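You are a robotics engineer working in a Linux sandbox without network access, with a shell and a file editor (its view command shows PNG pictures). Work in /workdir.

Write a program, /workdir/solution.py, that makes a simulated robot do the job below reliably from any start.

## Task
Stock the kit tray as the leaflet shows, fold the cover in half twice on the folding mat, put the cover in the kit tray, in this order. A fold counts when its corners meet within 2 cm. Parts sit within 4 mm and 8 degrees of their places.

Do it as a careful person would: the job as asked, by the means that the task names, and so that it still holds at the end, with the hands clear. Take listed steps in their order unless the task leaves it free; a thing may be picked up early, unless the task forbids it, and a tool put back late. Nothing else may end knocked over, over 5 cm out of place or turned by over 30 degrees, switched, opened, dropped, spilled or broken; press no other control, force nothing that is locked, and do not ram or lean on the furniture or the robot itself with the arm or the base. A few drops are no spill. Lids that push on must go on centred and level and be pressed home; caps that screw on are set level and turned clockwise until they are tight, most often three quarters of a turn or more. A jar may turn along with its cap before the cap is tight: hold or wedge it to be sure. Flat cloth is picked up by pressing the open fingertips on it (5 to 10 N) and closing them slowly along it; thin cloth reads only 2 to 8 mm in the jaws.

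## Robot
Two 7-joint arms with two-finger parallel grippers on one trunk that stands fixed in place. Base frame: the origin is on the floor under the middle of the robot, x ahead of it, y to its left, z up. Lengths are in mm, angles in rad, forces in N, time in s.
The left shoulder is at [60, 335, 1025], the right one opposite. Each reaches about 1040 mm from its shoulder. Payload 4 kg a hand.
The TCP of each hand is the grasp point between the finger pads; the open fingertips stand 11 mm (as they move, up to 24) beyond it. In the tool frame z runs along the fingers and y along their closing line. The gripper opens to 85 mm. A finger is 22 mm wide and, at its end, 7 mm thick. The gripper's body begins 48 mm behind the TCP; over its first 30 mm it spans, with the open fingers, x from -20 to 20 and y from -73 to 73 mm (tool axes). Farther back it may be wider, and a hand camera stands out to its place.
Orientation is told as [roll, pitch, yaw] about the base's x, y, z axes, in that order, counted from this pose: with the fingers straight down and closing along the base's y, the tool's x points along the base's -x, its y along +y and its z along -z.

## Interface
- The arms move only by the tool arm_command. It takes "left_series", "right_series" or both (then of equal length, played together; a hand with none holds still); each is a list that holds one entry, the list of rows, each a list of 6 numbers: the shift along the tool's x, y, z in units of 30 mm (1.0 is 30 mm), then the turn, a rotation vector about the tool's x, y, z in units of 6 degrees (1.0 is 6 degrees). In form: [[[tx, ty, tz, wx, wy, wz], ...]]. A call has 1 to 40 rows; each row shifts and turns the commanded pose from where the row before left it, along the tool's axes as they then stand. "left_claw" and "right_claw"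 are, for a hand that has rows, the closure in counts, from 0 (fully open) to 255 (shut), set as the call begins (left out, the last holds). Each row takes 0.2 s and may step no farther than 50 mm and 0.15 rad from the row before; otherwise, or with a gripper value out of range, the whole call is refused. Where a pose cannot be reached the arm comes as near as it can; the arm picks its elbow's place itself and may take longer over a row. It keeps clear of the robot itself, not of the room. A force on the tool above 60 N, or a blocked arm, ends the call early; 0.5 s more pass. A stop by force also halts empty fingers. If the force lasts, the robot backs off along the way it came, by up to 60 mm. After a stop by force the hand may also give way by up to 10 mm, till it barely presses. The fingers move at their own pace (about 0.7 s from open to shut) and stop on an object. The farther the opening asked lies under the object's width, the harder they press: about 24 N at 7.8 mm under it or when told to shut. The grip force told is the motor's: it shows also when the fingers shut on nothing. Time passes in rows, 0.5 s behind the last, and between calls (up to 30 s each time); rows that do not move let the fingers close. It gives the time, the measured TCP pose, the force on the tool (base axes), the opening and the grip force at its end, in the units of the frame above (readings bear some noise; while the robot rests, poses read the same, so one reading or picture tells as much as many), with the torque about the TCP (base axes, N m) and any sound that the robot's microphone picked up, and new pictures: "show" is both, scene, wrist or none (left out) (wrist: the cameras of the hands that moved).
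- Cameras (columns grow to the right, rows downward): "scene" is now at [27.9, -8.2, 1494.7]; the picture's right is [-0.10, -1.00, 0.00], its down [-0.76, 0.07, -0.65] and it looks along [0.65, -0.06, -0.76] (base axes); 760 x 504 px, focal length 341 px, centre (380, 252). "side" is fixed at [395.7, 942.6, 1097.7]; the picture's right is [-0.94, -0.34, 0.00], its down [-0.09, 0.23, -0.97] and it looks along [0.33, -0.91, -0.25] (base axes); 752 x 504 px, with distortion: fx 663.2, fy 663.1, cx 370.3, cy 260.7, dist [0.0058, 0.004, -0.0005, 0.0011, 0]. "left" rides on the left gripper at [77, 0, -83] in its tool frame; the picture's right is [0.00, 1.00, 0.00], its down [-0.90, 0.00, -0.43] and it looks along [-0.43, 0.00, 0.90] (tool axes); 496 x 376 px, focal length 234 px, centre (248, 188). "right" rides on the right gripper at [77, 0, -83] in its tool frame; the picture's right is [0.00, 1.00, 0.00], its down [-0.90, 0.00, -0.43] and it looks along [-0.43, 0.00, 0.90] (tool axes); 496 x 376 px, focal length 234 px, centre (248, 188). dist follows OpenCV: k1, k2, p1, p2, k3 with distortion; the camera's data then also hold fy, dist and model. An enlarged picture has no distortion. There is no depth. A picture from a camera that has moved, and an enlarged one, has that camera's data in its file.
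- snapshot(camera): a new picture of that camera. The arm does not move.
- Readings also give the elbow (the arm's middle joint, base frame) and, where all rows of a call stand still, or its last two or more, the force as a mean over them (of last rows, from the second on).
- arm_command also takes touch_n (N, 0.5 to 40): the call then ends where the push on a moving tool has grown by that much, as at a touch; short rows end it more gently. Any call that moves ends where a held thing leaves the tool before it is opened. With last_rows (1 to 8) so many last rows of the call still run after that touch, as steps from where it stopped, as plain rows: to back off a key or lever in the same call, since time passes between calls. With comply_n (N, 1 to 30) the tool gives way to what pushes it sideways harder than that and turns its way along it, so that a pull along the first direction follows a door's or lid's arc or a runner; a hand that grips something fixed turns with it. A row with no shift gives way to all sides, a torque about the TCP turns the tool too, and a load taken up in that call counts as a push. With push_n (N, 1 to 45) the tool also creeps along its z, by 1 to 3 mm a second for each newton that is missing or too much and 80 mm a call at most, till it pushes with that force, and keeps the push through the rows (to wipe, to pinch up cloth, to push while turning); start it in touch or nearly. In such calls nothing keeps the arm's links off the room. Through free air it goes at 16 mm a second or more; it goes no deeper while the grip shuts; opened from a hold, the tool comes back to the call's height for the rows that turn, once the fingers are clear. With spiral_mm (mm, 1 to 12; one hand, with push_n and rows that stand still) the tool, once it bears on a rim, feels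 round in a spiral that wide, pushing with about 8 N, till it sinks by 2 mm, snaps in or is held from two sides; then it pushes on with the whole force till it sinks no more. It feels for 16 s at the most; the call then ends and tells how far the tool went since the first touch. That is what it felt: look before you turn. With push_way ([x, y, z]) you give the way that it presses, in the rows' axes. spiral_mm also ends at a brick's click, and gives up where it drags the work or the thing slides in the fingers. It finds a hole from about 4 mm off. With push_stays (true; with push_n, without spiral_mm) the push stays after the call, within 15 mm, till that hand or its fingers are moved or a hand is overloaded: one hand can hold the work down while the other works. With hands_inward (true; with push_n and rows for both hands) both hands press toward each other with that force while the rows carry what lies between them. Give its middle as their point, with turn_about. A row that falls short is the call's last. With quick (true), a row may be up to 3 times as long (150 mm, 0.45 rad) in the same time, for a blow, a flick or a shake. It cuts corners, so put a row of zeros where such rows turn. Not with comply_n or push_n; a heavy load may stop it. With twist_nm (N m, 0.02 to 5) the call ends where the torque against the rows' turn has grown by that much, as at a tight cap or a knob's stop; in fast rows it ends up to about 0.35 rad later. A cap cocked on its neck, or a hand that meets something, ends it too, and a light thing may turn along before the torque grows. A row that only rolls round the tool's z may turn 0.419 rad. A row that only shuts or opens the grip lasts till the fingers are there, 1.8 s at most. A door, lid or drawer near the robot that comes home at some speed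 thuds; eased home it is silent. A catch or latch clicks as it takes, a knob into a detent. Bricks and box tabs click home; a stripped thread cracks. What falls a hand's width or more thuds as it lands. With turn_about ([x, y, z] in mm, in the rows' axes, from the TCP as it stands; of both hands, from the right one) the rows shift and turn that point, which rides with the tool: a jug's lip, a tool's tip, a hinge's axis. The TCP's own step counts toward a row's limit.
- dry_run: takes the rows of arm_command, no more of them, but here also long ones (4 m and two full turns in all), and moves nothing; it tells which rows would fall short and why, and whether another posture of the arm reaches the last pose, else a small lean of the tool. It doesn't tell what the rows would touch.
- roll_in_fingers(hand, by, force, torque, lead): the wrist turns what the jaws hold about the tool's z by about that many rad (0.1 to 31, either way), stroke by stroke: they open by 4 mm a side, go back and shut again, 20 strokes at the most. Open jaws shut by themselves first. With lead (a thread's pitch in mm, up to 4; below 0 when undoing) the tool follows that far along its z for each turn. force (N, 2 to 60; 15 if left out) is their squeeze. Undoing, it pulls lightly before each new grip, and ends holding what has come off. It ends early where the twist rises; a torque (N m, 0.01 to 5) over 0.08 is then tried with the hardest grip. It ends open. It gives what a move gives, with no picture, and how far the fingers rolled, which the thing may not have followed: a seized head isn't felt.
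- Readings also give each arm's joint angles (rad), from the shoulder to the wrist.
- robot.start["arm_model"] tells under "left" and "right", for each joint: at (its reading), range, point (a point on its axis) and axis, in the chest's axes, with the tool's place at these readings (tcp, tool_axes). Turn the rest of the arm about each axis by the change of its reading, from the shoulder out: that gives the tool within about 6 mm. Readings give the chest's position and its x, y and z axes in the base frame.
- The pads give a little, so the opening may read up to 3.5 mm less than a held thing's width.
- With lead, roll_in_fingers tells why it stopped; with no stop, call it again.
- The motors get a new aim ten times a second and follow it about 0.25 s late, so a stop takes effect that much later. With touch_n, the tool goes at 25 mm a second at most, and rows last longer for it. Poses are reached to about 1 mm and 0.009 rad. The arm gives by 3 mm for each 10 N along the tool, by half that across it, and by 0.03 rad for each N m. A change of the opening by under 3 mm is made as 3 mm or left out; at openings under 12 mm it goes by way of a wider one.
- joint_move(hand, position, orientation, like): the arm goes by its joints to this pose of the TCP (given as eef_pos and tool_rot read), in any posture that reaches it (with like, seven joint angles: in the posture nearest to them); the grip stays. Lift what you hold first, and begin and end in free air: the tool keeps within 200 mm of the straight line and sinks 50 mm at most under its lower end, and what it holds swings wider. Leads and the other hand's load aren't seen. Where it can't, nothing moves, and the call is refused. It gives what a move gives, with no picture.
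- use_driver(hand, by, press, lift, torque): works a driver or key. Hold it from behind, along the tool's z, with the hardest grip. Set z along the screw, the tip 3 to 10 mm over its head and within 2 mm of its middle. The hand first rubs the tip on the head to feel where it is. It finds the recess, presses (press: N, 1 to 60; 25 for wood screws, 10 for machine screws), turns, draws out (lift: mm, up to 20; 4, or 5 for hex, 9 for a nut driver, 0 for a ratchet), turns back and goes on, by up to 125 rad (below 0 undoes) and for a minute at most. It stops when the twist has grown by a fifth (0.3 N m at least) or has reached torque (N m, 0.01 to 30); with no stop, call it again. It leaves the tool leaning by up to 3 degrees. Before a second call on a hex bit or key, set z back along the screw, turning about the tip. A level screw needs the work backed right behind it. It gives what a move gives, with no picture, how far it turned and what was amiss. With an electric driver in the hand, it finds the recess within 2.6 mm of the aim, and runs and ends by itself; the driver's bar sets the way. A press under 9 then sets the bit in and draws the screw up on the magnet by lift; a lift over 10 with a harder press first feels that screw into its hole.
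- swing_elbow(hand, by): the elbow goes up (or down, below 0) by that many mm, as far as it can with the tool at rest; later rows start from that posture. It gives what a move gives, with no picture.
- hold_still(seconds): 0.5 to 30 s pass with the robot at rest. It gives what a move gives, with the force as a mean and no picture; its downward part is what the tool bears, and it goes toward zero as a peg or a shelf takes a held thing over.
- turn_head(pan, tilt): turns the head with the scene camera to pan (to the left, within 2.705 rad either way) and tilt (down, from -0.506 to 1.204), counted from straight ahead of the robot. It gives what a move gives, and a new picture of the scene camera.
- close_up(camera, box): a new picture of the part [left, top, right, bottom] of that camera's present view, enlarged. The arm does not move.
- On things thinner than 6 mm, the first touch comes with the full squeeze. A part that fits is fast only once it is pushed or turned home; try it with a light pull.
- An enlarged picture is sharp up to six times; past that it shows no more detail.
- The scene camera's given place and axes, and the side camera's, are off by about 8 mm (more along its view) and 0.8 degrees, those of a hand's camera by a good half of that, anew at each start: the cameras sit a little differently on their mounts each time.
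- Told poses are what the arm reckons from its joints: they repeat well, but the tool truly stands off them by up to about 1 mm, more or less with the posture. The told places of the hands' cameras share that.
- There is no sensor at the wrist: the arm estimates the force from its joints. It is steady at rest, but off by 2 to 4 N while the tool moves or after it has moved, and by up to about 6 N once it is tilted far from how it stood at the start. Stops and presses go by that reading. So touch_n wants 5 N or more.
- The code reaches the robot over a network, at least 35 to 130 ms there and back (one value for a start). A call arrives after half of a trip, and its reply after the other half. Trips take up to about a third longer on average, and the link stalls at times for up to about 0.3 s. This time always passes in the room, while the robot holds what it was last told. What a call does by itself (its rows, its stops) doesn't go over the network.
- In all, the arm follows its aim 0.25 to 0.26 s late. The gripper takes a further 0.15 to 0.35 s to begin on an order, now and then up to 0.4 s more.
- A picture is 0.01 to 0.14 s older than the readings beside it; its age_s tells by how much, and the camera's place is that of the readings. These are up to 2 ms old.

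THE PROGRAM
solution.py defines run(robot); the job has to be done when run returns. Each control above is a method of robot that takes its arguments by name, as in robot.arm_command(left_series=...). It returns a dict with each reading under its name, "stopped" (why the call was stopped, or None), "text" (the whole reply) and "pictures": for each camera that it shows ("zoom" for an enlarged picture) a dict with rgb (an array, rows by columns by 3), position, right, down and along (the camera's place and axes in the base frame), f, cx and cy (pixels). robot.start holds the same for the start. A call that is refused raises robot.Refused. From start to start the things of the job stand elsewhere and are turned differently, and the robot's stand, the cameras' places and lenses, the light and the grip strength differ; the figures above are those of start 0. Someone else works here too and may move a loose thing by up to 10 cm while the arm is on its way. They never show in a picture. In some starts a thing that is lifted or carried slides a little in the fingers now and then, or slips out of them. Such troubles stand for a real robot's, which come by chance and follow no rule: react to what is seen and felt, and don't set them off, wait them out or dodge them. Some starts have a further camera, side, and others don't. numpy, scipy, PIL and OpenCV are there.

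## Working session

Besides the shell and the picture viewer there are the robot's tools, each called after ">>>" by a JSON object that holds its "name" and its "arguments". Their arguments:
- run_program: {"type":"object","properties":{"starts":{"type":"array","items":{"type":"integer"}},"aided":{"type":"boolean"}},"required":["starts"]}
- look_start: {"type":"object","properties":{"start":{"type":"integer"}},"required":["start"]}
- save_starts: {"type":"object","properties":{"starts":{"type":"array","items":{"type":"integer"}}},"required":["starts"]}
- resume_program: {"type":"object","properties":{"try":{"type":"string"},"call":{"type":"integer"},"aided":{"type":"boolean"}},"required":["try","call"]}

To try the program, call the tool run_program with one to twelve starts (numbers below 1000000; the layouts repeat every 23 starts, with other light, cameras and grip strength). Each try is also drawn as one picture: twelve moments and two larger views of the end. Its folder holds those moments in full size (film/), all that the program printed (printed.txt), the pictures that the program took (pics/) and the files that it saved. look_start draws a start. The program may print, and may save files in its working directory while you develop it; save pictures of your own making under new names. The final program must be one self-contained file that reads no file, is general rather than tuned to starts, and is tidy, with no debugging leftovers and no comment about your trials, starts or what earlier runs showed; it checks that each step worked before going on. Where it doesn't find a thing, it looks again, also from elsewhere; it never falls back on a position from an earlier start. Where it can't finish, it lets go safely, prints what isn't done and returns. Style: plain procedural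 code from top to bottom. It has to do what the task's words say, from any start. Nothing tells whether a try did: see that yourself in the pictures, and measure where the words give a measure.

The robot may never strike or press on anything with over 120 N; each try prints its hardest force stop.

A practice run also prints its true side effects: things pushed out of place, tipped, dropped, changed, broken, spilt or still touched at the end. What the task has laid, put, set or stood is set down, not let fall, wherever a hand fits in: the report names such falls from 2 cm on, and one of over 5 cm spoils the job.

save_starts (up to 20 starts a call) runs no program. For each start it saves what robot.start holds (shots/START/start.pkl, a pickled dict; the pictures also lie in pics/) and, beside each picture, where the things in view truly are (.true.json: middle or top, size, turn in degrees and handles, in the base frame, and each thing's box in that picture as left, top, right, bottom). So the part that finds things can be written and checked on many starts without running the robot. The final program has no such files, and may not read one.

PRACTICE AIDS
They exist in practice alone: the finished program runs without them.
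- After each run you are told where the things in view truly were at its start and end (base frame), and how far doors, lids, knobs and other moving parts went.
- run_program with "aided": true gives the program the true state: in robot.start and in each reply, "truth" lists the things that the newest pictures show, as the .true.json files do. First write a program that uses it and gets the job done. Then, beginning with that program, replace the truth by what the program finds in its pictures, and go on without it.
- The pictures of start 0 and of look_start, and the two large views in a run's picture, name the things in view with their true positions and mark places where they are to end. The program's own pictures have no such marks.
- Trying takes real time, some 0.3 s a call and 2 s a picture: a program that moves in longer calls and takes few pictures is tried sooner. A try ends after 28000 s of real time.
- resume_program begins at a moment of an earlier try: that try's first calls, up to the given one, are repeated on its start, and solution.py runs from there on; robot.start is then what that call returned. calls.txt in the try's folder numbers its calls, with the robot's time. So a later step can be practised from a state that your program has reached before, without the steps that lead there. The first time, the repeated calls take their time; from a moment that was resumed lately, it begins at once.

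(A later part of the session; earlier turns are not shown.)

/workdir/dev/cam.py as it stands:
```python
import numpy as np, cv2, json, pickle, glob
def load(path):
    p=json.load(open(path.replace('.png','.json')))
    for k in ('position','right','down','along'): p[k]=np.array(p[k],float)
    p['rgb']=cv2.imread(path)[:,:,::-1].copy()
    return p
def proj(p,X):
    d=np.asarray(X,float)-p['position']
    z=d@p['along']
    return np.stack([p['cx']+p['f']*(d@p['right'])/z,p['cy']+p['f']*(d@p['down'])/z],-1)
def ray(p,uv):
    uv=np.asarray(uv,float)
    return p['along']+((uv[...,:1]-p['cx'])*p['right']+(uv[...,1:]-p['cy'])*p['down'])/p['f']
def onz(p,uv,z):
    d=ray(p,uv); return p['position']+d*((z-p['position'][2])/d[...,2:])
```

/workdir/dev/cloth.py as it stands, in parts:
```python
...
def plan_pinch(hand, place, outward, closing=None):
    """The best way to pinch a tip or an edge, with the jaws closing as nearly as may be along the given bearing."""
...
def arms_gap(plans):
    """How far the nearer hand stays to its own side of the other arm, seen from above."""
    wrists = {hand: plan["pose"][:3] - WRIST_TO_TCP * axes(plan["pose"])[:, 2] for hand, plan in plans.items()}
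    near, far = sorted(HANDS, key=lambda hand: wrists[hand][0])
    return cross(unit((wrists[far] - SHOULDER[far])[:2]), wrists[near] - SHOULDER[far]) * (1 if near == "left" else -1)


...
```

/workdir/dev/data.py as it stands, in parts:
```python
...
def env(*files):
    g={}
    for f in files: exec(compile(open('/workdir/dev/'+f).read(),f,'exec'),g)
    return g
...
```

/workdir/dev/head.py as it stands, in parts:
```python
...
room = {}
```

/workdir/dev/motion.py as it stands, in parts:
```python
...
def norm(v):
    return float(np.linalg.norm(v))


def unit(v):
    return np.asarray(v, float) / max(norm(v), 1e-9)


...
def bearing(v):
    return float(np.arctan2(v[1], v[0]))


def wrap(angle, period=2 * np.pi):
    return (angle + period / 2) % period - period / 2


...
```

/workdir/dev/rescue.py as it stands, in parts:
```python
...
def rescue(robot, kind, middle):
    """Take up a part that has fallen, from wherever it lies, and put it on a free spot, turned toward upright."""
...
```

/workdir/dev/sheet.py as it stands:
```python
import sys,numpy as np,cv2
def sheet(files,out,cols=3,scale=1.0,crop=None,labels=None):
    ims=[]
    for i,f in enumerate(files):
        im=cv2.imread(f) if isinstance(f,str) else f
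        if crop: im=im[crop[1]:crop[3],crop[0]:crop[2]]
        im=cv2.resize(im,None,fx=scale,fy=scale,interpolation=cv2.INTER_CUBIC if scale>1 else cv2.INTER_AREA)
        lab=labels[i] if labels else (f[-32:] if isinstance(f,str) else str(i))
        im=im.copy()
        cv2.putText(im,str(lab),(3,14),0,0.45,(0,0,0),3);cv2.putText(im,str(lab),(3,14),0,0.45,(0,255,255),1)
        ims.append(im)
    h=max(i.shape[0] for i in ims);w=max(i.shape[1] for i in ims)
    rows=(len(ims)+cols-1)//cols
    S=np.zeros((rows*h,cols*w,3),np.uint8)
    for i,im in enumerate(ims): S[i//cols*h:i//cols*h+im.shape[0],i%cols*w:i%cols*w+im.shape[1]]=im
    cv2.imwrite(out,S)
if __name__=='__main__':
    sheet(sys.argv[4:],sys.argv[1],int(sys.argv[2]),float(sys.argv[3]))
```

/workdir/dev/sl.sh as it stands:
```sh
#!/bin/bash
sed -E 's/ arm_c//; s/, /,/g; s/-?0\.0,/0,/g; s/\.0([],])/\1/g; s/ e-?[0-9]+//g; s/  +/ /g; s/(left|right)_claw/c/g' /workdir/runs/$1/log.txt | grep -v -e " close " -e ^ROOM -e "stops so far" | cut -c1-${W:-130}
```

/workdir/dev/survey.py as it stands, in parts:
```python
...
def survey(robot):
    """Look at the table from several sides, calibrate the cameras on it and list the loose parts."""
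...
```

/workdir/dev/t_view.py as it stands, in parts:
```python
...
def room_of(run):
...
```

View /tmp/a.png

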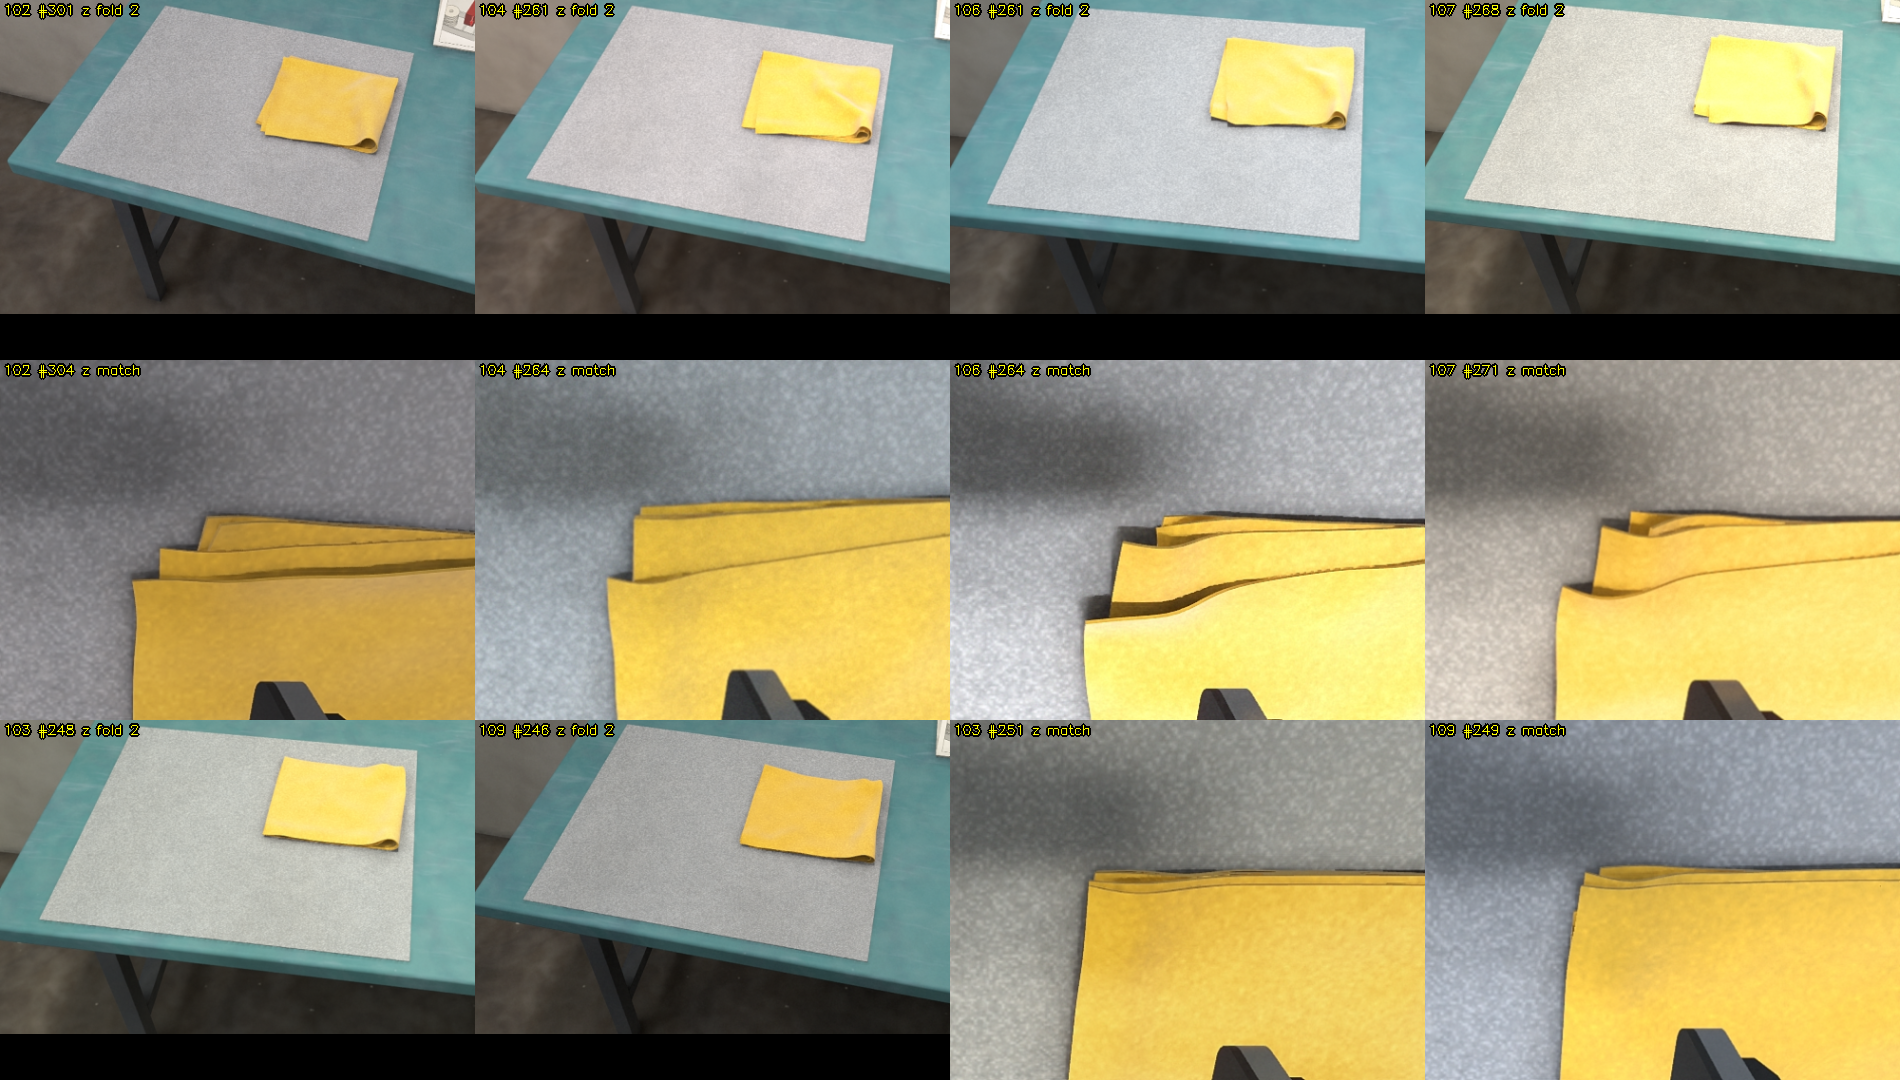

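```bash
cd /workdir/dev && cat > t_face.py <<'EOF'
import pickle,numpy as np
D=pickle.load(open('/tmp/flat.pkl','rb'))
rows=[]
for e in D:
    s=e['strip'];pk=e.get('packet')
    if pk is None: continue
    h=e['hang']
    rows.append((tuple(e['idx']),e['run'],'m%d'%e['room']['mat'][1],'hang %+d %+d'%(h[3,2]-h[2,2],h[0,2]-h[1,2]),'shear %+.1f'%((s[2,1]-s[3,1]+s[1,1]-s[0,1])/2),' '.join('%d,%d,%d'%tuple(q-pk[0]) for q in pk[1:]),'gap %d'%np.linalg.norm(pk[:,None]-pk,axis=-1).max()))
for r in sorted(rows): print(*r)
EOF
python t_face.py
```

```text
(0, 3, 2, 1) 047/68 m242 hang +0 -3 shear +5.0 29,-2,3 -8,-4,-2 -15,-23,-3 gap 49
(0, 3, 2, 1) 050/90 m292 hang -5 -8 shear -1.5 6,-2,2 0,-11,4 0,-9,13 gap 15
(0, 3, 2, 1) 050/93 m142 hang +7 -8 shear +4.0 -1,1,4 -7,-2,5 -6,-25,5 gap 26
(0, 3, 2, 1) 051/104 m241 hang -1 -6 shear +2.0 -2,-3,1 -2,-3,3 -9,-25,0 gap 26
(0, 3, 2, 1) 051/105 m193 hang +2 +1 shear -0.5 24,1,3 -17,-12,-7 -19,-25,-7 gap 51
(1, 2, 3, 0) 047/66 m293 hang -2 +5 shear -15.0 9,16,5 4,10,4 1,8,8 gap 19
(1, 2, 3, 0) 047/85 m91 hang -7 +3 shear -1.5 -2,2,2 -11,-2,-2 -14,-11,-4 gap 18
(1, 2, 3, 0) 050/62 m92 hang +18 +31 shear -8.5 -9,-4,10 -48,-28,6 -42,-25,2 gap 55
(1, 2, 3, 0) 050/62 m92 hang +23 -6 shear -18.5 -10,3,13 -25,-16,9 -24,-11,18 gap 31
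(1, 2, 3, 0) 050/79 m293 hang +2 +0 shear -7.5 4,18,-1 4,14,0 -5,2,2 gap 18
(1, 2, 3, 0) 050/91 m241 hang -7 -8 shear -8.0 9,17,0 11,9,2 8,8,12 gap 19
(1, 2, 3, 0) 050/92 m192 hang +0 -4 shear -2.0 -5,-5,2 -4,-3,3 -4,-4,6 gap 8
(1, 2, 3, 0) 050/94 m191 hang -9 -1 shear -16.5 -3,0,2 8,3,1 7,8,11 gap 15
(1, 2, 3, 0) 051/103 m191 hang -6 +2 shear -3.0 -1,0,2 -2,-2,2 -3,-3,4 gap 5
(1, 2, 3, 0) 051/107 m192 hang -4 -1 shear -5.0 4,13,2 2,11,3 0,11,3 gap 13
(1, 2, 3, 0) 051/108 m92 hang +18 -4 shear -15.0 -5,-3,2 7,0,11 10,5,14 gap 20
(1, 2, 3, 0) 051/110 m192 hang -9 +7 shear -7.0 -1,6,7 -6,3,6 -11,-1,9 gap 14
(1, 2, 3, 0) 051/111 m191 hang +1 +9 shear -6.0 -3,3,4 11,10,2 6,8,1 gap 15
(2, 1, 0, 3) 047/69 m192 hang +2 -12 shear +4.5 3,-2,4 -7,-7,10 -14,-30,11 gap 34
(2, 1, 0, 3) 047/71 m192 hang -4 -39 shear +5.0 -3,-9,5 -7,-6,7 -15,-25,0 gap 29
(2, 1, 0, 3) 050/95 m192 hang -2 -12 shear +4.5 1,-2,2 -13,-7,4 -22,-34,8 gap 41
(2, 1, 0, 3) 050/96 m192 hang -4 -11 shear +8.5 4,-6,2 -9,-5,11 -19,-31,13 gap 38
(2, 1, 0, 3) 050/97 m191 hang +2 -6 shear +9.0 7,-2,1 8,5,19 -2,-17,5 gap 27
(2, 1, 0, 3) 050/98 m191 hang -5 +0 shear +1.0 2,-3,2 -5,-3,1 -9,-12,9 gap 17
(2, 1, 0, 3) 050/99 m242 hang -2 +23 shear +17.5 -33,-24,0 -30,-12,2 -31,-48,11 gap 58
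(2, 1, 0, 3) 051/102 m293 hang -3 -3 shear +7.0 0,-1,1 -13,-5,2 -23,-27,0 gap 35
(2, 1, 0, 3) 051/105 m193 hang -1 -6 shear +7.0 2,-4,2 4,-4,15 -6,-25,2 gap 26
(2, 1, 0, 3) 051/106 m192 hang -3 -3 shear +4.0 8,-1,1 -7,-5,5 -10,-21,1 gap 26
(2, 1, 0, 3) 051/106 m192 hang -6 +0 shear +8.0 -2,-4,0 -15,-4,10 -25,-31,13 gap 41
(2, 1, 0, 3) 051/107 m192 hang -1 +27 shear +10.0 -5,-8,3 -10,-2,4 -15,-23,3 gap 27
(2, 1, 0, 3) 051/107 m192 hang -2 -8 shear +5.0 4,-2,10 -10,-3,6 -20,-27,1 gap 35
(2, 1, 0, 3) 051/108 m92 hang +1 -8 shear +3.0 -1,-2,13 -10,-8,15 -17,-30,14 gap 37
(2, 1, 0, 3) 051/110 m192 hang +0 -2 shear +4.0 3,-4,2 -11,-6,12 -16,-28,2 gap 32
(3, 0, 1, 2) 047/63 m241 hang -12 +2 shear -7.0 1,-2,2 2,-9,3 -10,-20,14 gap 26
(3, 0, 1, 2) 047/64 m190 hang -8 +5 shear -7.5 9,15,4 5,12,4 2,10,5 gap 17
(3, 0, 1, 2) 047/70 m143 hang -18 +18 shear +1.0 -15,0,0 -14,-4,2 -29,-25,0 gap 38
(3, 0, 1, 2) 051/102 m293 hang -6 -3 shear -1.5 4,-2,1 -12,-13,-4 -21,-23,0 gap 32
(3, 0, 1, 2) 051/105 m193 hang -18 -4 shear -7.5 7,17,0 21,10,3 11,7,24 gap 27
(3, 0, 1, 2) 051/109 m240 hang -2 +7 shear -3.5 7,16,2 3,14,1 1,10,4 gap 17
```

```bash
cd /workdir/dev; cat t_stage.py; W=200 ./sl.sh 051_start106 | sed -n '/== fold 2/,/== match/p' | head -60
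```

```text
import sys,glob,re,numpy as np
def pts(l): return np.array(eval(re.search(r'\[\[.*?\]\]',l).group(0)),float)
for pat in sys.argv[1:]:
  for d in sorted(glob.glob('/workdir/runs/%s*'%pat)):
    try: L=open(d+'/log.txt').read().split('\n')
    except OSError: continue
    idx=None
    for l in L:
        if l.startswith('C flat'):
            o=pts(l); c=o.mean(0)
            idx=[int(np.argmax((o-c)[:,:2]@w)) for w in ((-1,-1),(1,-1),(1,1),(-1,1))]
            print('\n'+d[14:].replace('_start','/'),end=' ')
        m=re.match(r'C (strip|gripped|front|on|turned|laid|packet) ',l)
        if m and idx:
            o=pts(l)[idx]; k=m.group(1)
            # 'out' = direction in which the left half's free end points; 'side' = toward the crease
            if k in('strip','gripped'): outL,outR,side=np.array([0,1,0]),np.array([0,-1,0]),np.array([1,0,0])
            elif k=='front': outL=outR=np.array([0,0,-1]); side=np.array([0,1,0])
            elif k=='on': outL=outR=np.array([-.3,0,-.95]); side=np.array([0,1,0])
            elif k=='turned': outL=outR=np.array([-.5,.87,0]); side=np.array([.87,.5,0])
            else: outL=outR=np.array([0,1,0]); side=np.array([1,0,0])
            dl=o[2]-o[3]; dr=o[1]-o[0]
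            print('|%s R%d,%d L%d,%d'%(k[:2],dr@outR,dr@side,dl@outL,dl@side),end=' ')
            if k in('front','packet'): print('FL-FR %d,%d'%((o[2]-o[1])@outL,(o[2]-o[1])@side),end=' ')
print()
== fold 2
C quad [[462,-14],[644,-12],[644,400],[459,402]] [ 7.62 -1.73 11.02 2.38] ragged 9.8
#237 381.4 13 c=147 |l [618.9,194.7,953.1] r[0,0,3.14] F[1.9,2.9,0.4] w36.3
C along [504. 194.06] 1.57 [-209. 209.]
C along [618.44 193.94] 1.57 [-209.5 207. ]
C along [618.44 193.94] 0 [-60. 24.5]
#239 388.1 29 c=87 |r [449.3,192.4,745.6] r[1.2,0,-1.57] F[-1.8,1.2,-1.4] w55.5
#240 390.8 10 |r [483.8,193.4,784.4] r[1.2,0,-1.57] F[-2.2,1.7,-1.5] w56.1
 cover [[484,400,726],[478,-4,733],[475,-12,733],[470,395,748]] 0.48 767.0
#241 391.8 2 c=135 |r [477.5,193.9,776.6] r[1.2,0,-1.57] F[-1,-0.5,-1.4] w40.0
 cover [[485,401,726],[478,-4,733],[475,-12,733],[470,395,747]] 0.48 766.0
#242 393.3 2 c=177 |r [474.4,193.9,771.5] r[1.2,0,-1.56] F[-1,0.8,-1] w26.0
 cover [[485,400,726],[478,-4,733],[475,-12,733],[470,395,748]] 0.48 766.0
#243 394.3 2 c=216 |r [471.6,193.4,764.7] r[1.2,0,-1.57] F[-1.9,-0.1,-0.8] w12.7
 cover [[485,401,726],[478,-4,733],[475,-12,733],[470,395,747]] 0.48 763.0
#244 395.3 2 c=255 |r [469,193.3,759.8] r[1.19,0,-1.57] F[-2.6,-0.4,-1.3] w2.8
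 cover [[482,401,727],[478,-4,733],[475,-12,733],[470,395,747]] 0.49 759.0
#245 396.1 1 |r [469.1,193.4,759.8] r[1.19,0,-1.57] F[-2.7,-0.5,-1.1] w2.8
#246 397.9 5 c=147 |l [616.8,194.6,772.9] r[0,0,3.14] F[2.5,0.9,0.1] w36.3
#247 399.9 7 push_n=8.1 |l [617.2,194.4,766.6] r[0,0,3.14] F[-0.9,0.7,9.6] w36.3
#248 406.1 4 push_n=8.1 c=255 |l [619.2,194,767.7] r[0,0,-3.14] F[2.1,0.9,7.8] w2.5
 cover [[480,399,736],[477,-2,738],[479,-5,740],[479,387,756]] 0.48 759.0
#249 409.5 13 |l [658.1,193.9,980.3] r[0,-0.01,-3.14] F[1.3,1.7,0.6] w2.5 |r [508.3,193.5,972.3] r[1.25,0,-1.57] F[-3.5,-0.9,-1] w2.8
 cover [[495,191,777],[498,175,785],[500,173,779],[486,238,797]] 0.1 972.0
#250 417.0 34 |l [437.2,346.4,835] r[0,0,-1.57] F[0.9,-0.1,-1] w2.5 |r [437.1,195,821.1] r[1.25,0,0] F[-1.1,-0.6,-1.8] w2.8
 cover [[440,187,625],[437,191,633],[444,195,628],[396,180,643]] 0.08 825.0
#251 418.2 swing hand=right by=300 |r [437.4,195.5,821.4] r[1.25,0,0] F[-1.6,-0.1,-1.9] w2.8
 ! right hand out of reach,approached as far as the arm can: row 1
 cover [[444,188,625],[442,192,633],[447,196,628],[400,180,643]] 0.08 826.0
#252 422.7 19 |l [670.6,345.4,778.8] r[0,0,-1.57] F[-0.1,0.5,-0.3] w2.5 |r [669.2,195.2,765.7] r[0.32,1.22,-1.23] F[-4.8,-0.7,3.3] w2.8
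 cover [[482,188,749],[482,202,741],[478,204,740],[510,178,756]] 0.25 791.0
#253 424.5 swing hand=right by=300 |r [669.7,195.1,765.8] r[0.33,1.22,-1.23] F[-4,-1.6,3.2] w2.8
 ! right hand out of reach,approached as far as the arm can: row 1
 cover [[483,188,749],[482,202,741],[479,203,740],[511,178,756]] 0.25 791.0
#254 431.1 30 |l [837.5,173.9,778.4] r[0.05,0.26,-3.14] F[2.5,2.4,-1.3] w2.5 |r [695.1,171.2,766.3] r[0.31,1.23,-2.8] F[-2,-2.3,3.9] w2.8
 cover [[667,344,754],[679,346,743],[681,350,743],[661,315,757]] 0.25 792.0
#255 434.6 14 |l [835,-20.8,777.3] r[0.19,0.4,-3.1] F[0.4,2.2,-1.1] w2.5 |r [690.9,-18,765.9] r[0.3,1.23,-2.83] F[-2.8,7.4,6] w2.8
 cover [[690,167,752],[703,168,743],[705,172,743],[680,140,756]] 0.25 792.0
#256 436.8 3 c=165 c=213 |l [835.1,-20.8,777.6] r[0.19,0.4,-3.1] F[2.3,1.9,-0.9] w30.4 |r [691.3,-18.5,766.1] r[0.3,1.23,-2.83] F[-1.3,0.8,-1.8] w13.9
 cover [[690,167,753],[703,167,743],[705,171,743],[680,139,757]] 0.26 788.0
#257 439.7 11 |l [835.3,-21.4,876.3] r[0.19,0.4,-3.1] F[2.5,0.3,-1.4] w30.4 |r [628.9,-22.4,860.5] r[0.35,1.23,-2.78] F[-0.3,0.8,-0.8] w13.9
 cover [[690,167,753],[703,167,743],[705,171,743],[680,140,756]] 0.27 776.0
#258 445.2 18 c=147 c=147 |l [429.4,597.7,1001.9] r[0,0,3.14] F[2.6,1.6,-0.5] w36.3 |r [430.1,-300.3,998.3] r[0,0,-3.14] F[-0.4,-0.6,-1.2] w36.0
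#259 455.0 joint hand=right position=[430,-300,999.436655075891] orientation=[0,0,3.141592653589793] like=[0,0.25,0,1.75,0,1.15,0] |r [429.9,-300.6,998.8] r[0,0,-3.14] F[-1.3,-0.4,-0.5] w36.0
C packet #261 36.3 36.0 [[690,167,753],[703,167,743],[705,171,743],[680,140,756]] [4,16,18,28,37,41]
== match
== fold 2
C quad [[458,-14],[649,-12],[639,397],[463,399]] [17.06 -4.25 2.16 0.23] ragged 13.7
#390 739.9 13 c=147 |l [618.2,192,949.7] r[0,0,3.14] F[2.9,1.8,-1.2] w35.6
C along [504. 192.37] 1.58 [-208. 208.]
C along [618.62 192.26] 1.58 [-208. 206.5]
C along [618.62 192.26] 0 [-60. 19.5]
#392 746.6 29 c=87 |r [450.3,191.9,746.4] r[1.2,0,-1.57] F[-0.9,0.2,-0.6] w56.4
#393 749.2 10 |r [483.6,191.6,783.3] r[1.2,0,-1.57] F[-2.3,1.3,-1.1] w56.4
 cover [[486,398,726],[477,-6,744],[469,-12,743],[480,396,727]] 0.48 769.0
#394 750.7 2 c=135 |r [478.1,192.1,777] r[1.2,0,-1.58] F[-1.9,0.2,-0.7] w40.3
 cover [[486,398,726],[477,-5,743],[469,-12,743],[480,396,727]] 0.47 769.0
#395 751.7 2 c=177 |r [474.1,192,771.8] r[1.2,0,-1.57] F[-1.3,-0.3,-1] w26.4
 cover [[486,398,726],[477,-5,743],[469,-12,743],[480,395,727]] 0.47 769.0
#396 752.7 2 c=216 |r [471.4,191.9,765.8] r[1.19,0,-1.57] F[-0.6,0.3,-0.6] w13.3
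```

```bash
cd /workdir/dev && cat > t_hang2.py <<'EOF'
import sys,glob,re,numpy as np
def pts(l): return np.array(eval(re.search(r'\[\[.*?\]\]',l).group(0)),float)
rows=[]
for pat in sys.argv[1:]:
  for d in sorted(glob.glob('/workdir/runs/%s*'%pat)):
    L=open(d+'/log.txt').read().split('\n'); idx=None; st=None
    for i,l in enumerate(L):
        if l.startswith('C flat'):
            o=pts(l); c=o.mean(0); idx=[int(np.argmax((o-c)[:,:2]@w)) for w in ((-1,-1),(1,-1),(1,1),(-1,1))]
        if l.startswith('== fold 2'): st={}
        if st is not None and l.startswith('      cover'):
            o=pts(l)[idx]; p=L[i-1] if L[i-1].startswith('#') else L[i-2]
            both='|l' in p and '|r' in p
            if both and 'up' not in st and float(re.search(r'\|l \[(.*?)\]',p)[1].split(',')[2])>900: st['up']=o
            elif both and 'up' in st and o[:,2].max()<700: st['front']=o
            elif both and 'front' in st and 'on' not in st and o[:,2].min()>720: st['on']=o
        if l.startswith('C packet') and st:
            st['packet']=pts(l)[idx]
            face='acw' if (idx[1]-idx[0])%4==1 else 'cw '
            rows.append(face+' %-8s'%d[14:].replace('_start','/')+''.join(' |%s %-36s'%(k[:2],' '.join('%d,%d,%d'%tuple(st[k][j]-st[k][1]) for j in (0,2,3))) for k in ('up','front','on','packet') if k in st)); st=None
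print('NR FL NL relative to FR'); print('\n'.join(sorted(rows)))
EOF
python t_hang2.py 051 050
```

```text
NR FL NL relative to FR
acw 050/62   |up -3,-18,16 -3,35,17 -7,71,7           |fr 13,2,14 -30,2,15 -65,10,0            |on 3,12,-14 21,-14,-4 16,-14,3          |pa 10,-3,-13 -15,-19,-4 -14,-14,5      
acw 050/62   |up 16,-22,13 -16,9,22 -6,21,14          |fr 24,11,20 -24,-16,23 -36,-3,13        |on -2,9,-10 26,-38,-3 23,-32,-8         |pa 9,4,-10 -39,-24,-4 -33,-21,-8       
acw 050/79   |up -3,-37,21 -2,12,1 -7,18,4            |fr 34,-6,20 -3,-3,2 -6,-10,3            |on 15,0,8 2,-1,4 1,-5,11                |pa -4,-18,1 0,-4,1 -9,-16,3            
acw 050/91   |up -15,-46,21 9,-8,6 -2,12,5            |fr 30,-13,19 10,10,6 0,1,5              |on 16,-9,5 7,2,5 6,-2,15                |pa -9,-17,0 2,-8,2 -1,-9,12            
acw 050/92   |up -11,-22,6 3,13,-15 -3,42,-12         |fr 17,-2,3 3,7,-15 -21,3,-14            |on -5,5,-3 -1,2,2 -2,2,5                |pa 5,5,-2 1,2,1 1,1,4                  
acw 050/94   |up 4,-30,27 11,35,-9 4,51,-11           |fr 34,2,25 -11,9,-8 -27,3,-11           |on 0,5,-2 -3,11,-1 -9,9,11              |pa 3,0,-2 11,3,-1 10,8,9               
acw 051/102  |up -9,-19,19 -5,11,10 -14,35,15         |fr 9,-7,18 -2,-4,12 -37,-14,15          |on -4,1,-2 -16,-12,-5 -19,-15,0         |pa -4,2,-1 -16,-11,-5 -25,-21,-1       
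acw 051/103  |up 4,-15,16 5,-4,3 -1,11,1              |fr 9,3,15 7,8,4 -11,1,1                 |on 1,2,-1 2,-1,1 3,-2,3                 |pa 1,0,-2 -1,-2,0 -2,-3,2              
acw 051/105  |up 8,-8,17 22,17,5 8,47,3               |fr 13,2,18 -1,20,6 -19,5,3              |on 17,-8,3 7,13,4 8,2,26                |pa -7,-17,0 14,-7,3 4,-10,24           
acw 051/107  |up 4,-37,18 -4,-4,1 -9,13,0             |fr 20,-2,20 2,-3,0 -4,-9,0              |on 14,-3,-1 2,-2,0 2,-4,0               |pa -4,-13,-2 -2,-2,1 -4,-2,1           
acw 051/108  |up -6,-5,20 -11,60,27 -16,73,18         |fr 5,-1,15 3,15,4 -50,4,-13             |on -4,7,-3 -4,12,9 -9,14,12             |pa 5,3,-2 12,3,9 15,8,12               
acw 051/109  |up 4,-6,20 9,0,-2 5,8,2                 |fr 13,2,19 1,8,-2 -8,2,3                |on 17,-6,0 2,-4,-1 5,-6,2               |pa -7,-16,-2 -4,-2,-1 -6,-6,2          
acw 051/110  |up 8,-6,22 12,19,-2 6,30,-2             |fr 9,8,22 -17,11,-2 -23,4,-1            |on 7,3,-7 3,-4,-1 5,-8,3                |pa 1,-6,-7 -5,-3,-1 -10,-7,2           
acw 051/111  |up 0,-18,5 1,32,2 3,34,-8               |fr 17,-1,5 -24,8,0 -26,9,-10            |on 3,4,-4 -7,14,-2 -5,8,-3              |pa 3,-3,-4 14,7,-2 9,5,-3              
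cw  050/90   |up -20,-14,15 2,41,-12 -2,66,-13        |fr 24,-13,-3 -15,0,-8 -50,-5,-13        |on 6,-7,-4 1,-10,12 -4,-10,18           |pa -6,2,-2 -6,-9,2 -6,-7,11            
cw  050/93   |up -18,-46,4 -19,6,-1 -6,6,23           |fr 47,-17,8 -7,-16,-1 -3,-3,15          |on 1,2,-5 3,-6,1 20,-3,2                |pa 1,-1,-4 -6,-3,1 -5,-26,1            
cw  050/95   |up -7,-11,3 -1,4,3 -14,42,19            |fr 12,-8,5 3,-12,4 -26,-20,20           |on -2,-1,-2 4,-14,3 30,-26,8            |pa -1,2,-2 -14,-5,2 -23,-32,6          
cw  050/96   |up -7,-9,-1 -6,-2,-5 -15,41,15          |fr 7,-7,0 5,-9,-6 -32,-17,14            |on -6,-4,-2 -2,-14,9 24,-23,13          |pa -4,6,-2 -13,1,9 -23,-25,11          
cw  050/97   |up -14,-11,-2 -3,8,-19 -3,38,-3         |fr 7,-13,-2 -9,-5,-19 -25,-6,-2         |on -3,-6,-2 -7,0,17 15,-10,4            |pa -7,2,-1 1,7,18 -9,-15,4             
cw  050/98   |up -4,-30,4 4,2,0 -9,45,12              |fr 20,-7,8 -2,2,-1 -29,-3,2             |on -3,-2,-2 0,-8,-1 6,-11,8             |pa -2,3,-2 -7,0,-1 -11,-9,7            
cw  050/99   |up 15,-33,-16 0,19,-12 -7,61,21         |fr 22,15,-17 -3,4,-13 -54,0,16          |on -22,35,-12 -12,3,-2 23,2,12          |pa 33,24,0 3,12,2 2,-24,11             
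cw  051/102  |up -3,-10,-2 -3,13,-7 -6,43,10          |fr 3,-4,-2 -2,-1,-8 -25,-5,9            |on 0,0,-1 -12,-5,1 -21,-29,-1           |pa 0,1,-1 -13,-4,1 -23,-26,-1          
cw  051/104  |up -10,-16,4 0,1,-4 -2,22,11            |fr 15,-9,5 12,8,1 -3,-6,15              |on -1,3,-5 0,0,2 21,-7,6                |pa 2,3,-1 0,0,2 -7,-22,-1              
cw  051/105  |up -4,-22,6 1,6,11 -11,25,20            |fr 13,0,8 0,-3,6 -18,-13,18             |on 1,-22,-2 12,-41,-9 25,-44,-7         |pa -24,-1,-3 -41,-13,-10 -43,-26,-10   
cw  051/105  |up -8,-20,2 3,29,-16 4,42,4             |fr 16,-8,1 -15,5,-14 -28,2,6            |on -4,-3,-3 -1,0,15 20,-10,3            |pa -2,4,-2 2,0,13 -8,-21,0             
cw  051/106  |up -10,-12,7 -6,31,0 -7,42,2            |fr 8,-12,9 -12,0,1 -27,-5,0             |on -1,-7,-2 4,-15,4 11,-17,2            |pa -8,1,-1 -15,-4,4 -18,-20,0          
cw  051/106  |up 2,-2,-6 -3,16,-8 -12,63,12           |fr 7,4,-5 3,-4,-8 -41,-11,10            |on -4,2,-1 0,-14,8 28,-24,15            |pa 2,4,0 -13,0,10 -23,-27,13           
cw  051/107  |up -11,-23,-1 -8,-6,-6 -13,12,14        |fr 24,-12,-1 7,-10,-8 -5,-16,11         |on -2,-5,-12 1,-15,-6 25,-25,-9         |pa -4,2,-10 -14,-1,-4 -24,-25,-9       
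cw  051/107  |up -4,-31,-7 -11,35,-15 -14,43,5        |fr 21,0,-8 -21,-8,-13 -32,-15,7         |on -8,6,-4 -6,-5,1 15,-10,1             |pa 5,8,-3 -5,6,1 -10,-15,0             
cw  051/108  |up -11,-21,-3 -15,4,-2 -14,42,14        |fr 22,-8,-2 -4,-13,-3 -29,-12,10        |on -2,0,-15 5,-10,3 27,-18,2            |pa 1,2,-13 -9,-6,2 -16,-28,1           
cw  051/110  |up -7,-18,1 7,16,-7 -1,55,8             |fr 12,-8,0 -1,-1,-8 -35,-8,7            |on -5,-1,-3 -1,-13,11 22,-19,3          |pa -3,4,-2 -14,-2,10 -19,-24,0         
```

```bash
cd /workdir/dev && cat > t_skew.py <<'EOF'
import pickle,numpy as np
D=pickle.load(open('/tmp/flat.pkl','rb'))
rows=[]
for e in D:
    o=e['flat'];idx=e['idx'];h=e['hang'];s=e['strip']
    face='acw' if (idx[1]-idx[0])%4==1 else 'cw '
    d=np.linalg.norm(o[0]-o[2])-np.linalg.norm(o[1]-o[3])
    rows.append('%s %-8s diag %+4.0f z %s  hang y: L%+3d R%+3d x: L%+3d R%+3d strip shear L%+3d R%+3d'%(face,e['run'],d,(o[:,2]-743).astype(int).tolist(),h[2,1]-h[3,1],h[1,1]-h[0,1],h[2,0]-h[3,0],h[1,0]-h[0,0],s[2,1]-s[3,1],s[1,1]-s[0,1]))
print('\n'.join(sorted(rows)))
EOF
python t_skew.py; python - <<'EOF'
import json,glob
for s in range(0,23):
    import os
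    f=glob.glob('/workdir/shots/%d/pics/*scene.true.json'%s)
    if f:
        t=[x for x in (lambda j: j if isinstance(j,list) else j.get('things',j))(json.load(open(f[0]))) if x['name']=='cover']
        print(s,t[0] if s==0 else t[0]['own_corners'])
EOF
```

```text
acw 047/63   diag  -16 z [-1, 0, 7, 7]  hang y: L-13 R +1 x: L+24 R +7 strip shear L-13 R -1
acw 047/64   diag  -17 z [11, 5, 13, 0]  hang y: L -3 R-11 x: L+12 R+18 strip shear L -3 R-12
acw 047/66   diag  -26 z [7, 11, 13, 0]  hang y: L -5 R-17 x: L+14 R+34 strip shear L -5 R-25
acw 047/67   diag   -4 z [-2, 13, 14, -3]  hang y: L +8 R+13 x: L+16 R+35 strip shear L +7 R +7
acw 047/70   diag  -30 z [10, 7, 16, 0]  hang y: L -9 R-17 x: L+23 R+54 strip shear L +5 R -3
acw 047/85   diag  -10 z [0, 14, 16, 0]  hang y: L -3 R -3 x: L+17 R+16 strip shear L +1 R -4
acw 050/62   diag  -14 z [0, 11, 2, 0]  hang y: L-10 R-15 x: L+54 R +2 strip shear L-12 R -5
acw 050/62   diag  -19 z [0, 0, 0, 0]  hang y: L-23 R-10 x: L +8 R -2 strip shear L-24 R-13
acw 050/79   diag   -6 z [-2, 12, 0, 5]  hang y: L -6 R-10 x: L +8 R+28 strip shear L -4 R-11
acw 050/91   diag   -4 z [6, 16, 12, 0]  hang y: L -7 R -4 x: L +7 R+23 strip shear L -8 R -8
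acw 050/92   diag   +4 z [-1, 14, 5, 0]  hang y: L +0 R -1 x: L +9 R+16 strip shear L -2 R -2
acw 050/94   diag  -32 z [17, 14, 11, 0]  hang y: L-12 R-18 x: L+27 R+36 strip shear L-12 R-21
acw 051/102  diag   -5 z [-2, 1, 14, 1]  hang y: L -3 R-14 x: L+36 R +4 strip shear L -1 R -2
acw 051/103  diag   -2 z [0, 15, 17, 0]  hang y: L-11 R -1 x: L+27 R +6 strip shear L -4 R -2
acw 051/105  diag  -30 z [8, 8, 14, 5]  hang y: L-14 R -6 x: L+16 R+17 strip shear L -8 R -7
acw 051/107  diag   -1 z [0, 17, 13, 0]  hang y: L -3 R-10 x: L +7 R +7 strip shear L -2 R -8
acw 051/108  diag   -4 z [0, 14, 5, 6]  hang y: L-21 R-17 x: L +9 R+11 strip shear L-17 R-13
acw 051/109  diag  -11 z [-1, 0, 14, 0]  hang y: L -1 R-12 x: L+11 R +6 strip shear L +0 R -7
acw 051/110  diag  -21 z [9, 3, 15, 0]  hang y: L -5 R-10 x: L +9 R+13 strip shear L -1 R-13
acw 051/111  diag  -12 z [1, 14, 0, 0]  hang y: L-16 R -5 x: L +2 R+15 strip shear L -4 R -8
cw  047/67   diag  +10 z [2, 14, 12, -3]  hang y: L +3 R +1 x: L +3 R+41 strip shear L +4 R +4
cw  047/68   diag   -0 z [1, 14, 14, 0]  hang y: L +4 R +4 x: L +8 R+25 strip shear L +6 R +4
cw  047/69   diag  +25 z [0, 20, 2, 5]  hang y: L +3 R+22 x: L+20 R+25 strip shear L +4 R +5
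cw  047/71   diag   +4 z [0, 16, 13, 0]  hang y: L +3 R+10 x: L +6 R+64 strip shear L +5 R +5
cw  050/90   diag   +0 z [9, 1, 14, 1]  hang y: L -2 R +7 x: L+29 R+19 strip shear L -3 R +0
cw  050/93   diag  +15 z [4, 15, 0, 0]  hang y: L+15 R -2 x: L +1 R+25 strip shear L+10 R -2
cw  050/95   diag   +9 z [2, 14, 1, 9]  hang y: L +2 R +1 x: L+11 R+21 strip shear L +6 R +3
cw  050/96   diag  +16 z [0, 10, 14, 8]  hang y: L +8 R +1 x: L+25 R +6 strip shear L +8 R +9
cw  050/97   diag  +12 z [-2, 0, 3, 0]  hang y: L+10 R +8 x: L +1 R +2 strip shear L +7 R+11
cw  050/98   diag   -6 z [5, 1, 13, 2]  hang y: L +1 R +2 x: L+23 R+14 strip shear L +1 R +1
cw  050/99   diag  +10 z [0, 1, 2, 6]  hang y: L+20 R+20 x: L+25 R -4 strip shear L+16 R+19
cw  051/102  diag   -0 z [-2, 2, 15, 0]  hang y: L +4 R +7 x: L +6 R+16 strip shear L +4 R+10
cw  051/104  diag   -3 z [1, 14, 14, 0]  hang y: L +2 R +2 x: L+11 R+25 strip shear L +3 R +1
cw  051/105  diag   +6 z [8, 0, 10, 0]  hang y: L +9 R +4 x: L +3 R+18 strip shear L +8 R +6
cw  051/105  diag   -0 z [0, 14, 14, 0]  hang y: L +4 R -4 x: L +5 R+10 strip shear L +3 R -4
cw  051/106  diag   +4 z [0, 4, 12, 0]  hang y: L +3 R +9 x: L +8 R +4 strip shear L +1 R +7
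cw  051/106  diag   +6 z [0, 4, 13, 10]  hang y: L +6 R+10 x: L+25 R +7 strip shear L +7 R +9
cw  051/107  diag  +16 z [5, 17, 13, 1]  hang y: L +5 R+12 x: L+12 R+20 strip shear L +6 R +4
cw  051/107  diag  +18 z [-2, 18, 6, 1]  hang y: L+17 R+23 x: L+12 R+16 strip shear L+10 R+10
cw  051/108  diag  +19 z [0, 19, 2, 8]  hang y: L +4 R +9 x: L+11 R+24 strip shear L +4 R +2
cw  051/110  diag   +6 z [4, 4, 14, 0]  hang y: L +3 R +6 x: L+16 R+11 strip shear L +3 R +5
0 {'name': 'cover', 'centre': [692.0, 199.0, 764.0], 'corners': [[626.0, 341.0, 748.0], [568.0, 246.0, 755.0], [699.0, 84.0, 743.0], [777.0, 159.0, 771.0]], 'top_z': 803.0, 'own_corners': [[776.0, 234.0, 743.0], [728.0, 108.0, 743.0], [747.0, 175.0, 790.0], [626.0, 341.0, 748.0]], 'lies_open': 0.23, 'box': [231, 222, 325, 286]}
1 [[754.0, 195.0, 743.0], [732.0, 60.0, 743.0], [674.0, 114.0, 801.0], [604.0, 206.0, 743.0]]
2 [[780.0, 174.0, 743.0], [723.0, 51.0, 743.0], [677.0, 105.0, 811.0], [646.0, 234.0, 743.0]]
3 [[803.0, 256.0, 743.0], [725.0, 140.0, 743.0], [714.0, 213.0, 799.0], [670.0, 354.0, 743.0]]
4 [[754.0, 263.0, 743.0], [749.0, 127.0, 743.0], [750.0, 202.0, 787.0], [582.0, 270.0, 743.0]]
5 [[768.0, 279.0, 743.0], [693.0, 167.0, 743.0], [706.0, 221.0, 779.0], [645.0, 421.0, 743.0]]
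6 [[763.0, 180.0, 743.0], [676.0, 77.0, 743.0], [688.0, 103.0, 776.0], [675.0, 334.0, 743.0]]
7 [[785.0, 289.0, 743.0], [751.0, 159.0, 743.0], [726.0, 219.0, 788.0], [634.0, 323.0, 743.0]]
8 [[780.0, 302.0, 743.0], [683.0, 206.0, 743.0], [707.0, 258.0, 782.0], [669.0, 453.0, 743.0]]
9 [[793.0, 312.0, 743.0], [772.0, 178.0, 743.0], [733.0, 254.0, 792.0], [623.0, 354.0, 743.0]]
10 [[769.0, 327.0, 743.0], [753.0, 194.0, 743.0], [736.0, 264.0, 766.0], [624.0, 362.0, 743.0]]
11 [[758.0, 306.0, 743.0], [704.0, 183.0, 743.0], [708.0, 241.0, 784.0], [574.0, 354.0, 743.0]]
12 [[769.0, 273.0, 743.0], [726.0, 149.0, 743.0], [694.0, 200.0, 783.0], [612.0, 357.0, 756.0]]
13 [[805.0, 252.0, 743.0], [704.0, 158.0, 743.0], [751.0, 161.0, 759.0], [677.0, 367.0, 745.0]]
14 [[771.0, 226.0, 743.0], [741.0, 99.0, 743.0], [706.0, 175.0, 789.0], [620.0, 250.0, 743.0]]
15 [[758.0, 315.0, 743.0], [707.0, 194.0, 743.0], [666.0, 253.0, 802.0], [597.0, 391.0, 743.0]]
16 [[756.0, 109.0, 744.0], [692.0, -17.0, 743.0], [668.0, 51.0, 795.0], [538.0, 203.0, 743.0]]
17 [[742.0, 239.0, 743.0], [683.0, 116.0, 743.0], [686.0, 157.0, 806.0], [566.0, 273.0, 743.0]]
18 [[789.0, 286.0, 743.0], [768.0, 154.0, 743.0], [721.0, 215.0, 794.0], [613.0, 304.0, 743.0]]
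19 [[749.0, 307.0, 744.0], [680.0, 189.0, 743.0], [662.0, 245.0, 802.0], [578.0, 375.0, 743.0]]
20 [[758.0, 426.0, 743.0], [731.0, 289.0, 743.0], [718.0, 347.0, 799.0], [596.0, 438.0, 743.0]]
21 [[758.0, 374.0, 743.0], [680.0, 270.0, 743.0], [698.0, 325.0, 791.0], [619.0, 486.0, 743.0]]
22 [[796.0, 290.0, 743.0], [695.0, 198.0, 743.0], [711.0, 261.0, 785.0], [674.0, 392.0, 743.0]]
```

```bash
cd /workdir/dev && cat data.py t_view.py | head -70; cat > t_edge.py <<'EOF'
from data import *
from t_view import room_of
import sys
d='/workdir/runs/051_start101'
room.update(room_of(d))
for L,R,m in (((516,111),(907,-21),292),((522,120),(906,-16),292),((526,98),(916,-18),242)):
    L,R=np.array(L,float),np.array(R,float)
    u=unit(R-L); n=np.array([-u[1],u[0]]); n*=np.sign(n[1])
    across=bearing(R-L)+np.pi/2; plans={}
    for hand,p,o in (('left',L,unit(-u-n)),('right',R,unit(u-n))):
        off=np.clip(wrap(across-bearing(o),np.pi),-0.9,0.9)
        plans[hand]=plan_pinch(hand,p,o,bearing(o)+off)
    print([(p['cost'],p['pose']) for p in plans.values()],arms_gap(plans))
EOF
python t_edge.py
```

```text
import json,glob,sys,cv2,numpy as np
sys.path.insert(0,'/workdir/dev')
from cam import load
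from sheet import sheet
np.set_printoptions(precision=2,suppress=True,linewidth=200)
def calls(run):
    """list of (call dict, {cam: picture})"""
    out=[]; files=sorted(glob.glob(run+'/pics/*.png')); nums=sorted({f.split('/')[-1][:3] for f in files})
    C=[json.loads(l) for l in open(run+'/calls.jsonl')]
    if len(nums)==len(C)+1: C=[{'n':0,'tag':'start','truth':None}]+C
    assert len(nums)==len(C),(len(nums),len(C))
    class L(dict):
        def __getitem__(s,k): return load(dict.__getitem__(s,k))
    return [(c,L({f.split('_')[-1][:-4]:f for f in files if f.split('/')[-1][:3]==n})) for c,n in zip(C,nums)]
def env(*files):
    g={}
    for f in files: exec(compile(open('/workdir/dev/'+f).read(),f,'exec'),g)
    return g
M={0:192,1:142,6:192,9:292,11:192,14:192,22:242,2:192,3:192,4:192,5:192,7:242,8:242,10:292,12:242,13:192,15:192,16:92,17:242,18:192,19:192,20:292,21:292}
# dataset of packet corner views
from data import *
import re,pickle,ast
def room_of(run):
    txt=open(run+'/log.txt').read()
    i=txt.rfind('ROOM'); s=txt[i+5:]; 
    # parse up to matching brace
    d=0
    for k,ch in enumerate(s):
        d+=ch=='{'; d-=ch=='}'
        if d==0 and k>0: break
    return eval(s[:k+1],{'array':np.array,'np':np,'float32':np.float32})
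def views(run):
    C={c['n']:(c,p) for c,p in calls(run)}
    out=[]
    for l in open(run+'/log.txt'):
        m=re.match(r'C view #(\d+) (\w+) (\w+) (\[.*?\]) (\(.*?\)) (\S+) (\S+) (\[.*\])',l)
        if m:
            n=int(m[1]); c,p=C[n]; c0,p0=C[n-1]
            cov=[t for t in (c0['truth'] or [])+(c['truth'] or []) if t['name']=='cover']
            out.append(dict(run=run,n=n,hand=m[3],frame=np.array(eval(m[4])),spot=eval(m[5]),zoom=p['zoom'],full=p0[m[3]],corners=np.array(cov[0]['own_corners'])[eval(m[8])],cover=cov[0]))
    return out
if __name__=='__main__':
    D=[]
    for run in sorted(glob.glob('/workdir/runs/050_*')):
        R=room_of(run)
        for v in views(run): v['room']=R; D.append(v)
    pickle.dump(D,open('/tmp/views.pkl','wb')); print(len(D)); print(D[0]['cover']); print(D[0]['zoom']['rgb'].shape, D[0]['zoom']['f']); print(D[0]['room'])Traceback (most recent call last):
  File "/workdir/dev/t_edge.py", line 5, in <module>
    room.update(room_of(d))
    ^^^^
NameError: name 'room' is not defined
```

```bash
cd /workdir/dev && cat > allenv.py <<'EOF'
from data import *
from t_view import room_of
G=env(*'head.py motion.py dbg.py vision.py survey.py stock.py rescue.py cloth.py fold.py'.split())
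G['LOG']=lambda *a: print('   ',*a) if G.get('VERB') else None
globals().update({k:v for k,v in G.items() if not k.startswith('__') and k not in('M','C','P')})
EOF
sed -i '1,2d' t_edge.py && sed -i '1i from allenv import *' t_edge.py && python t_edge.py
```

```text
[(np.float64(0.0), array([532.14, 115.05, 766.31,   2.82,   0.  ,   0.  ])), (np.float64(1.25), array([887.6 ,  -9.48, 767.93,  -3.27,   0.69,  -0.09]))] 163.64888015056138
[(np.float64(0.0), array([538.2 , 123.81, 766.31,   2.8 ,   0.  ,   0.  ])), (np.float64(1.25), array([886.77,  -4.19, 767.93,  -3.28,   0.69,  -0.1 ]))] 161.81319127342474
[(np.float64(0.0), array([541.98, 102.64, 766.31,   2.85,   0.  ,   0.  ])), (np.float64(1.28), array([895.84,  -7.16, 767.79,  -3.23,   0.72,  -0.06]))] 152.6586881691954
```

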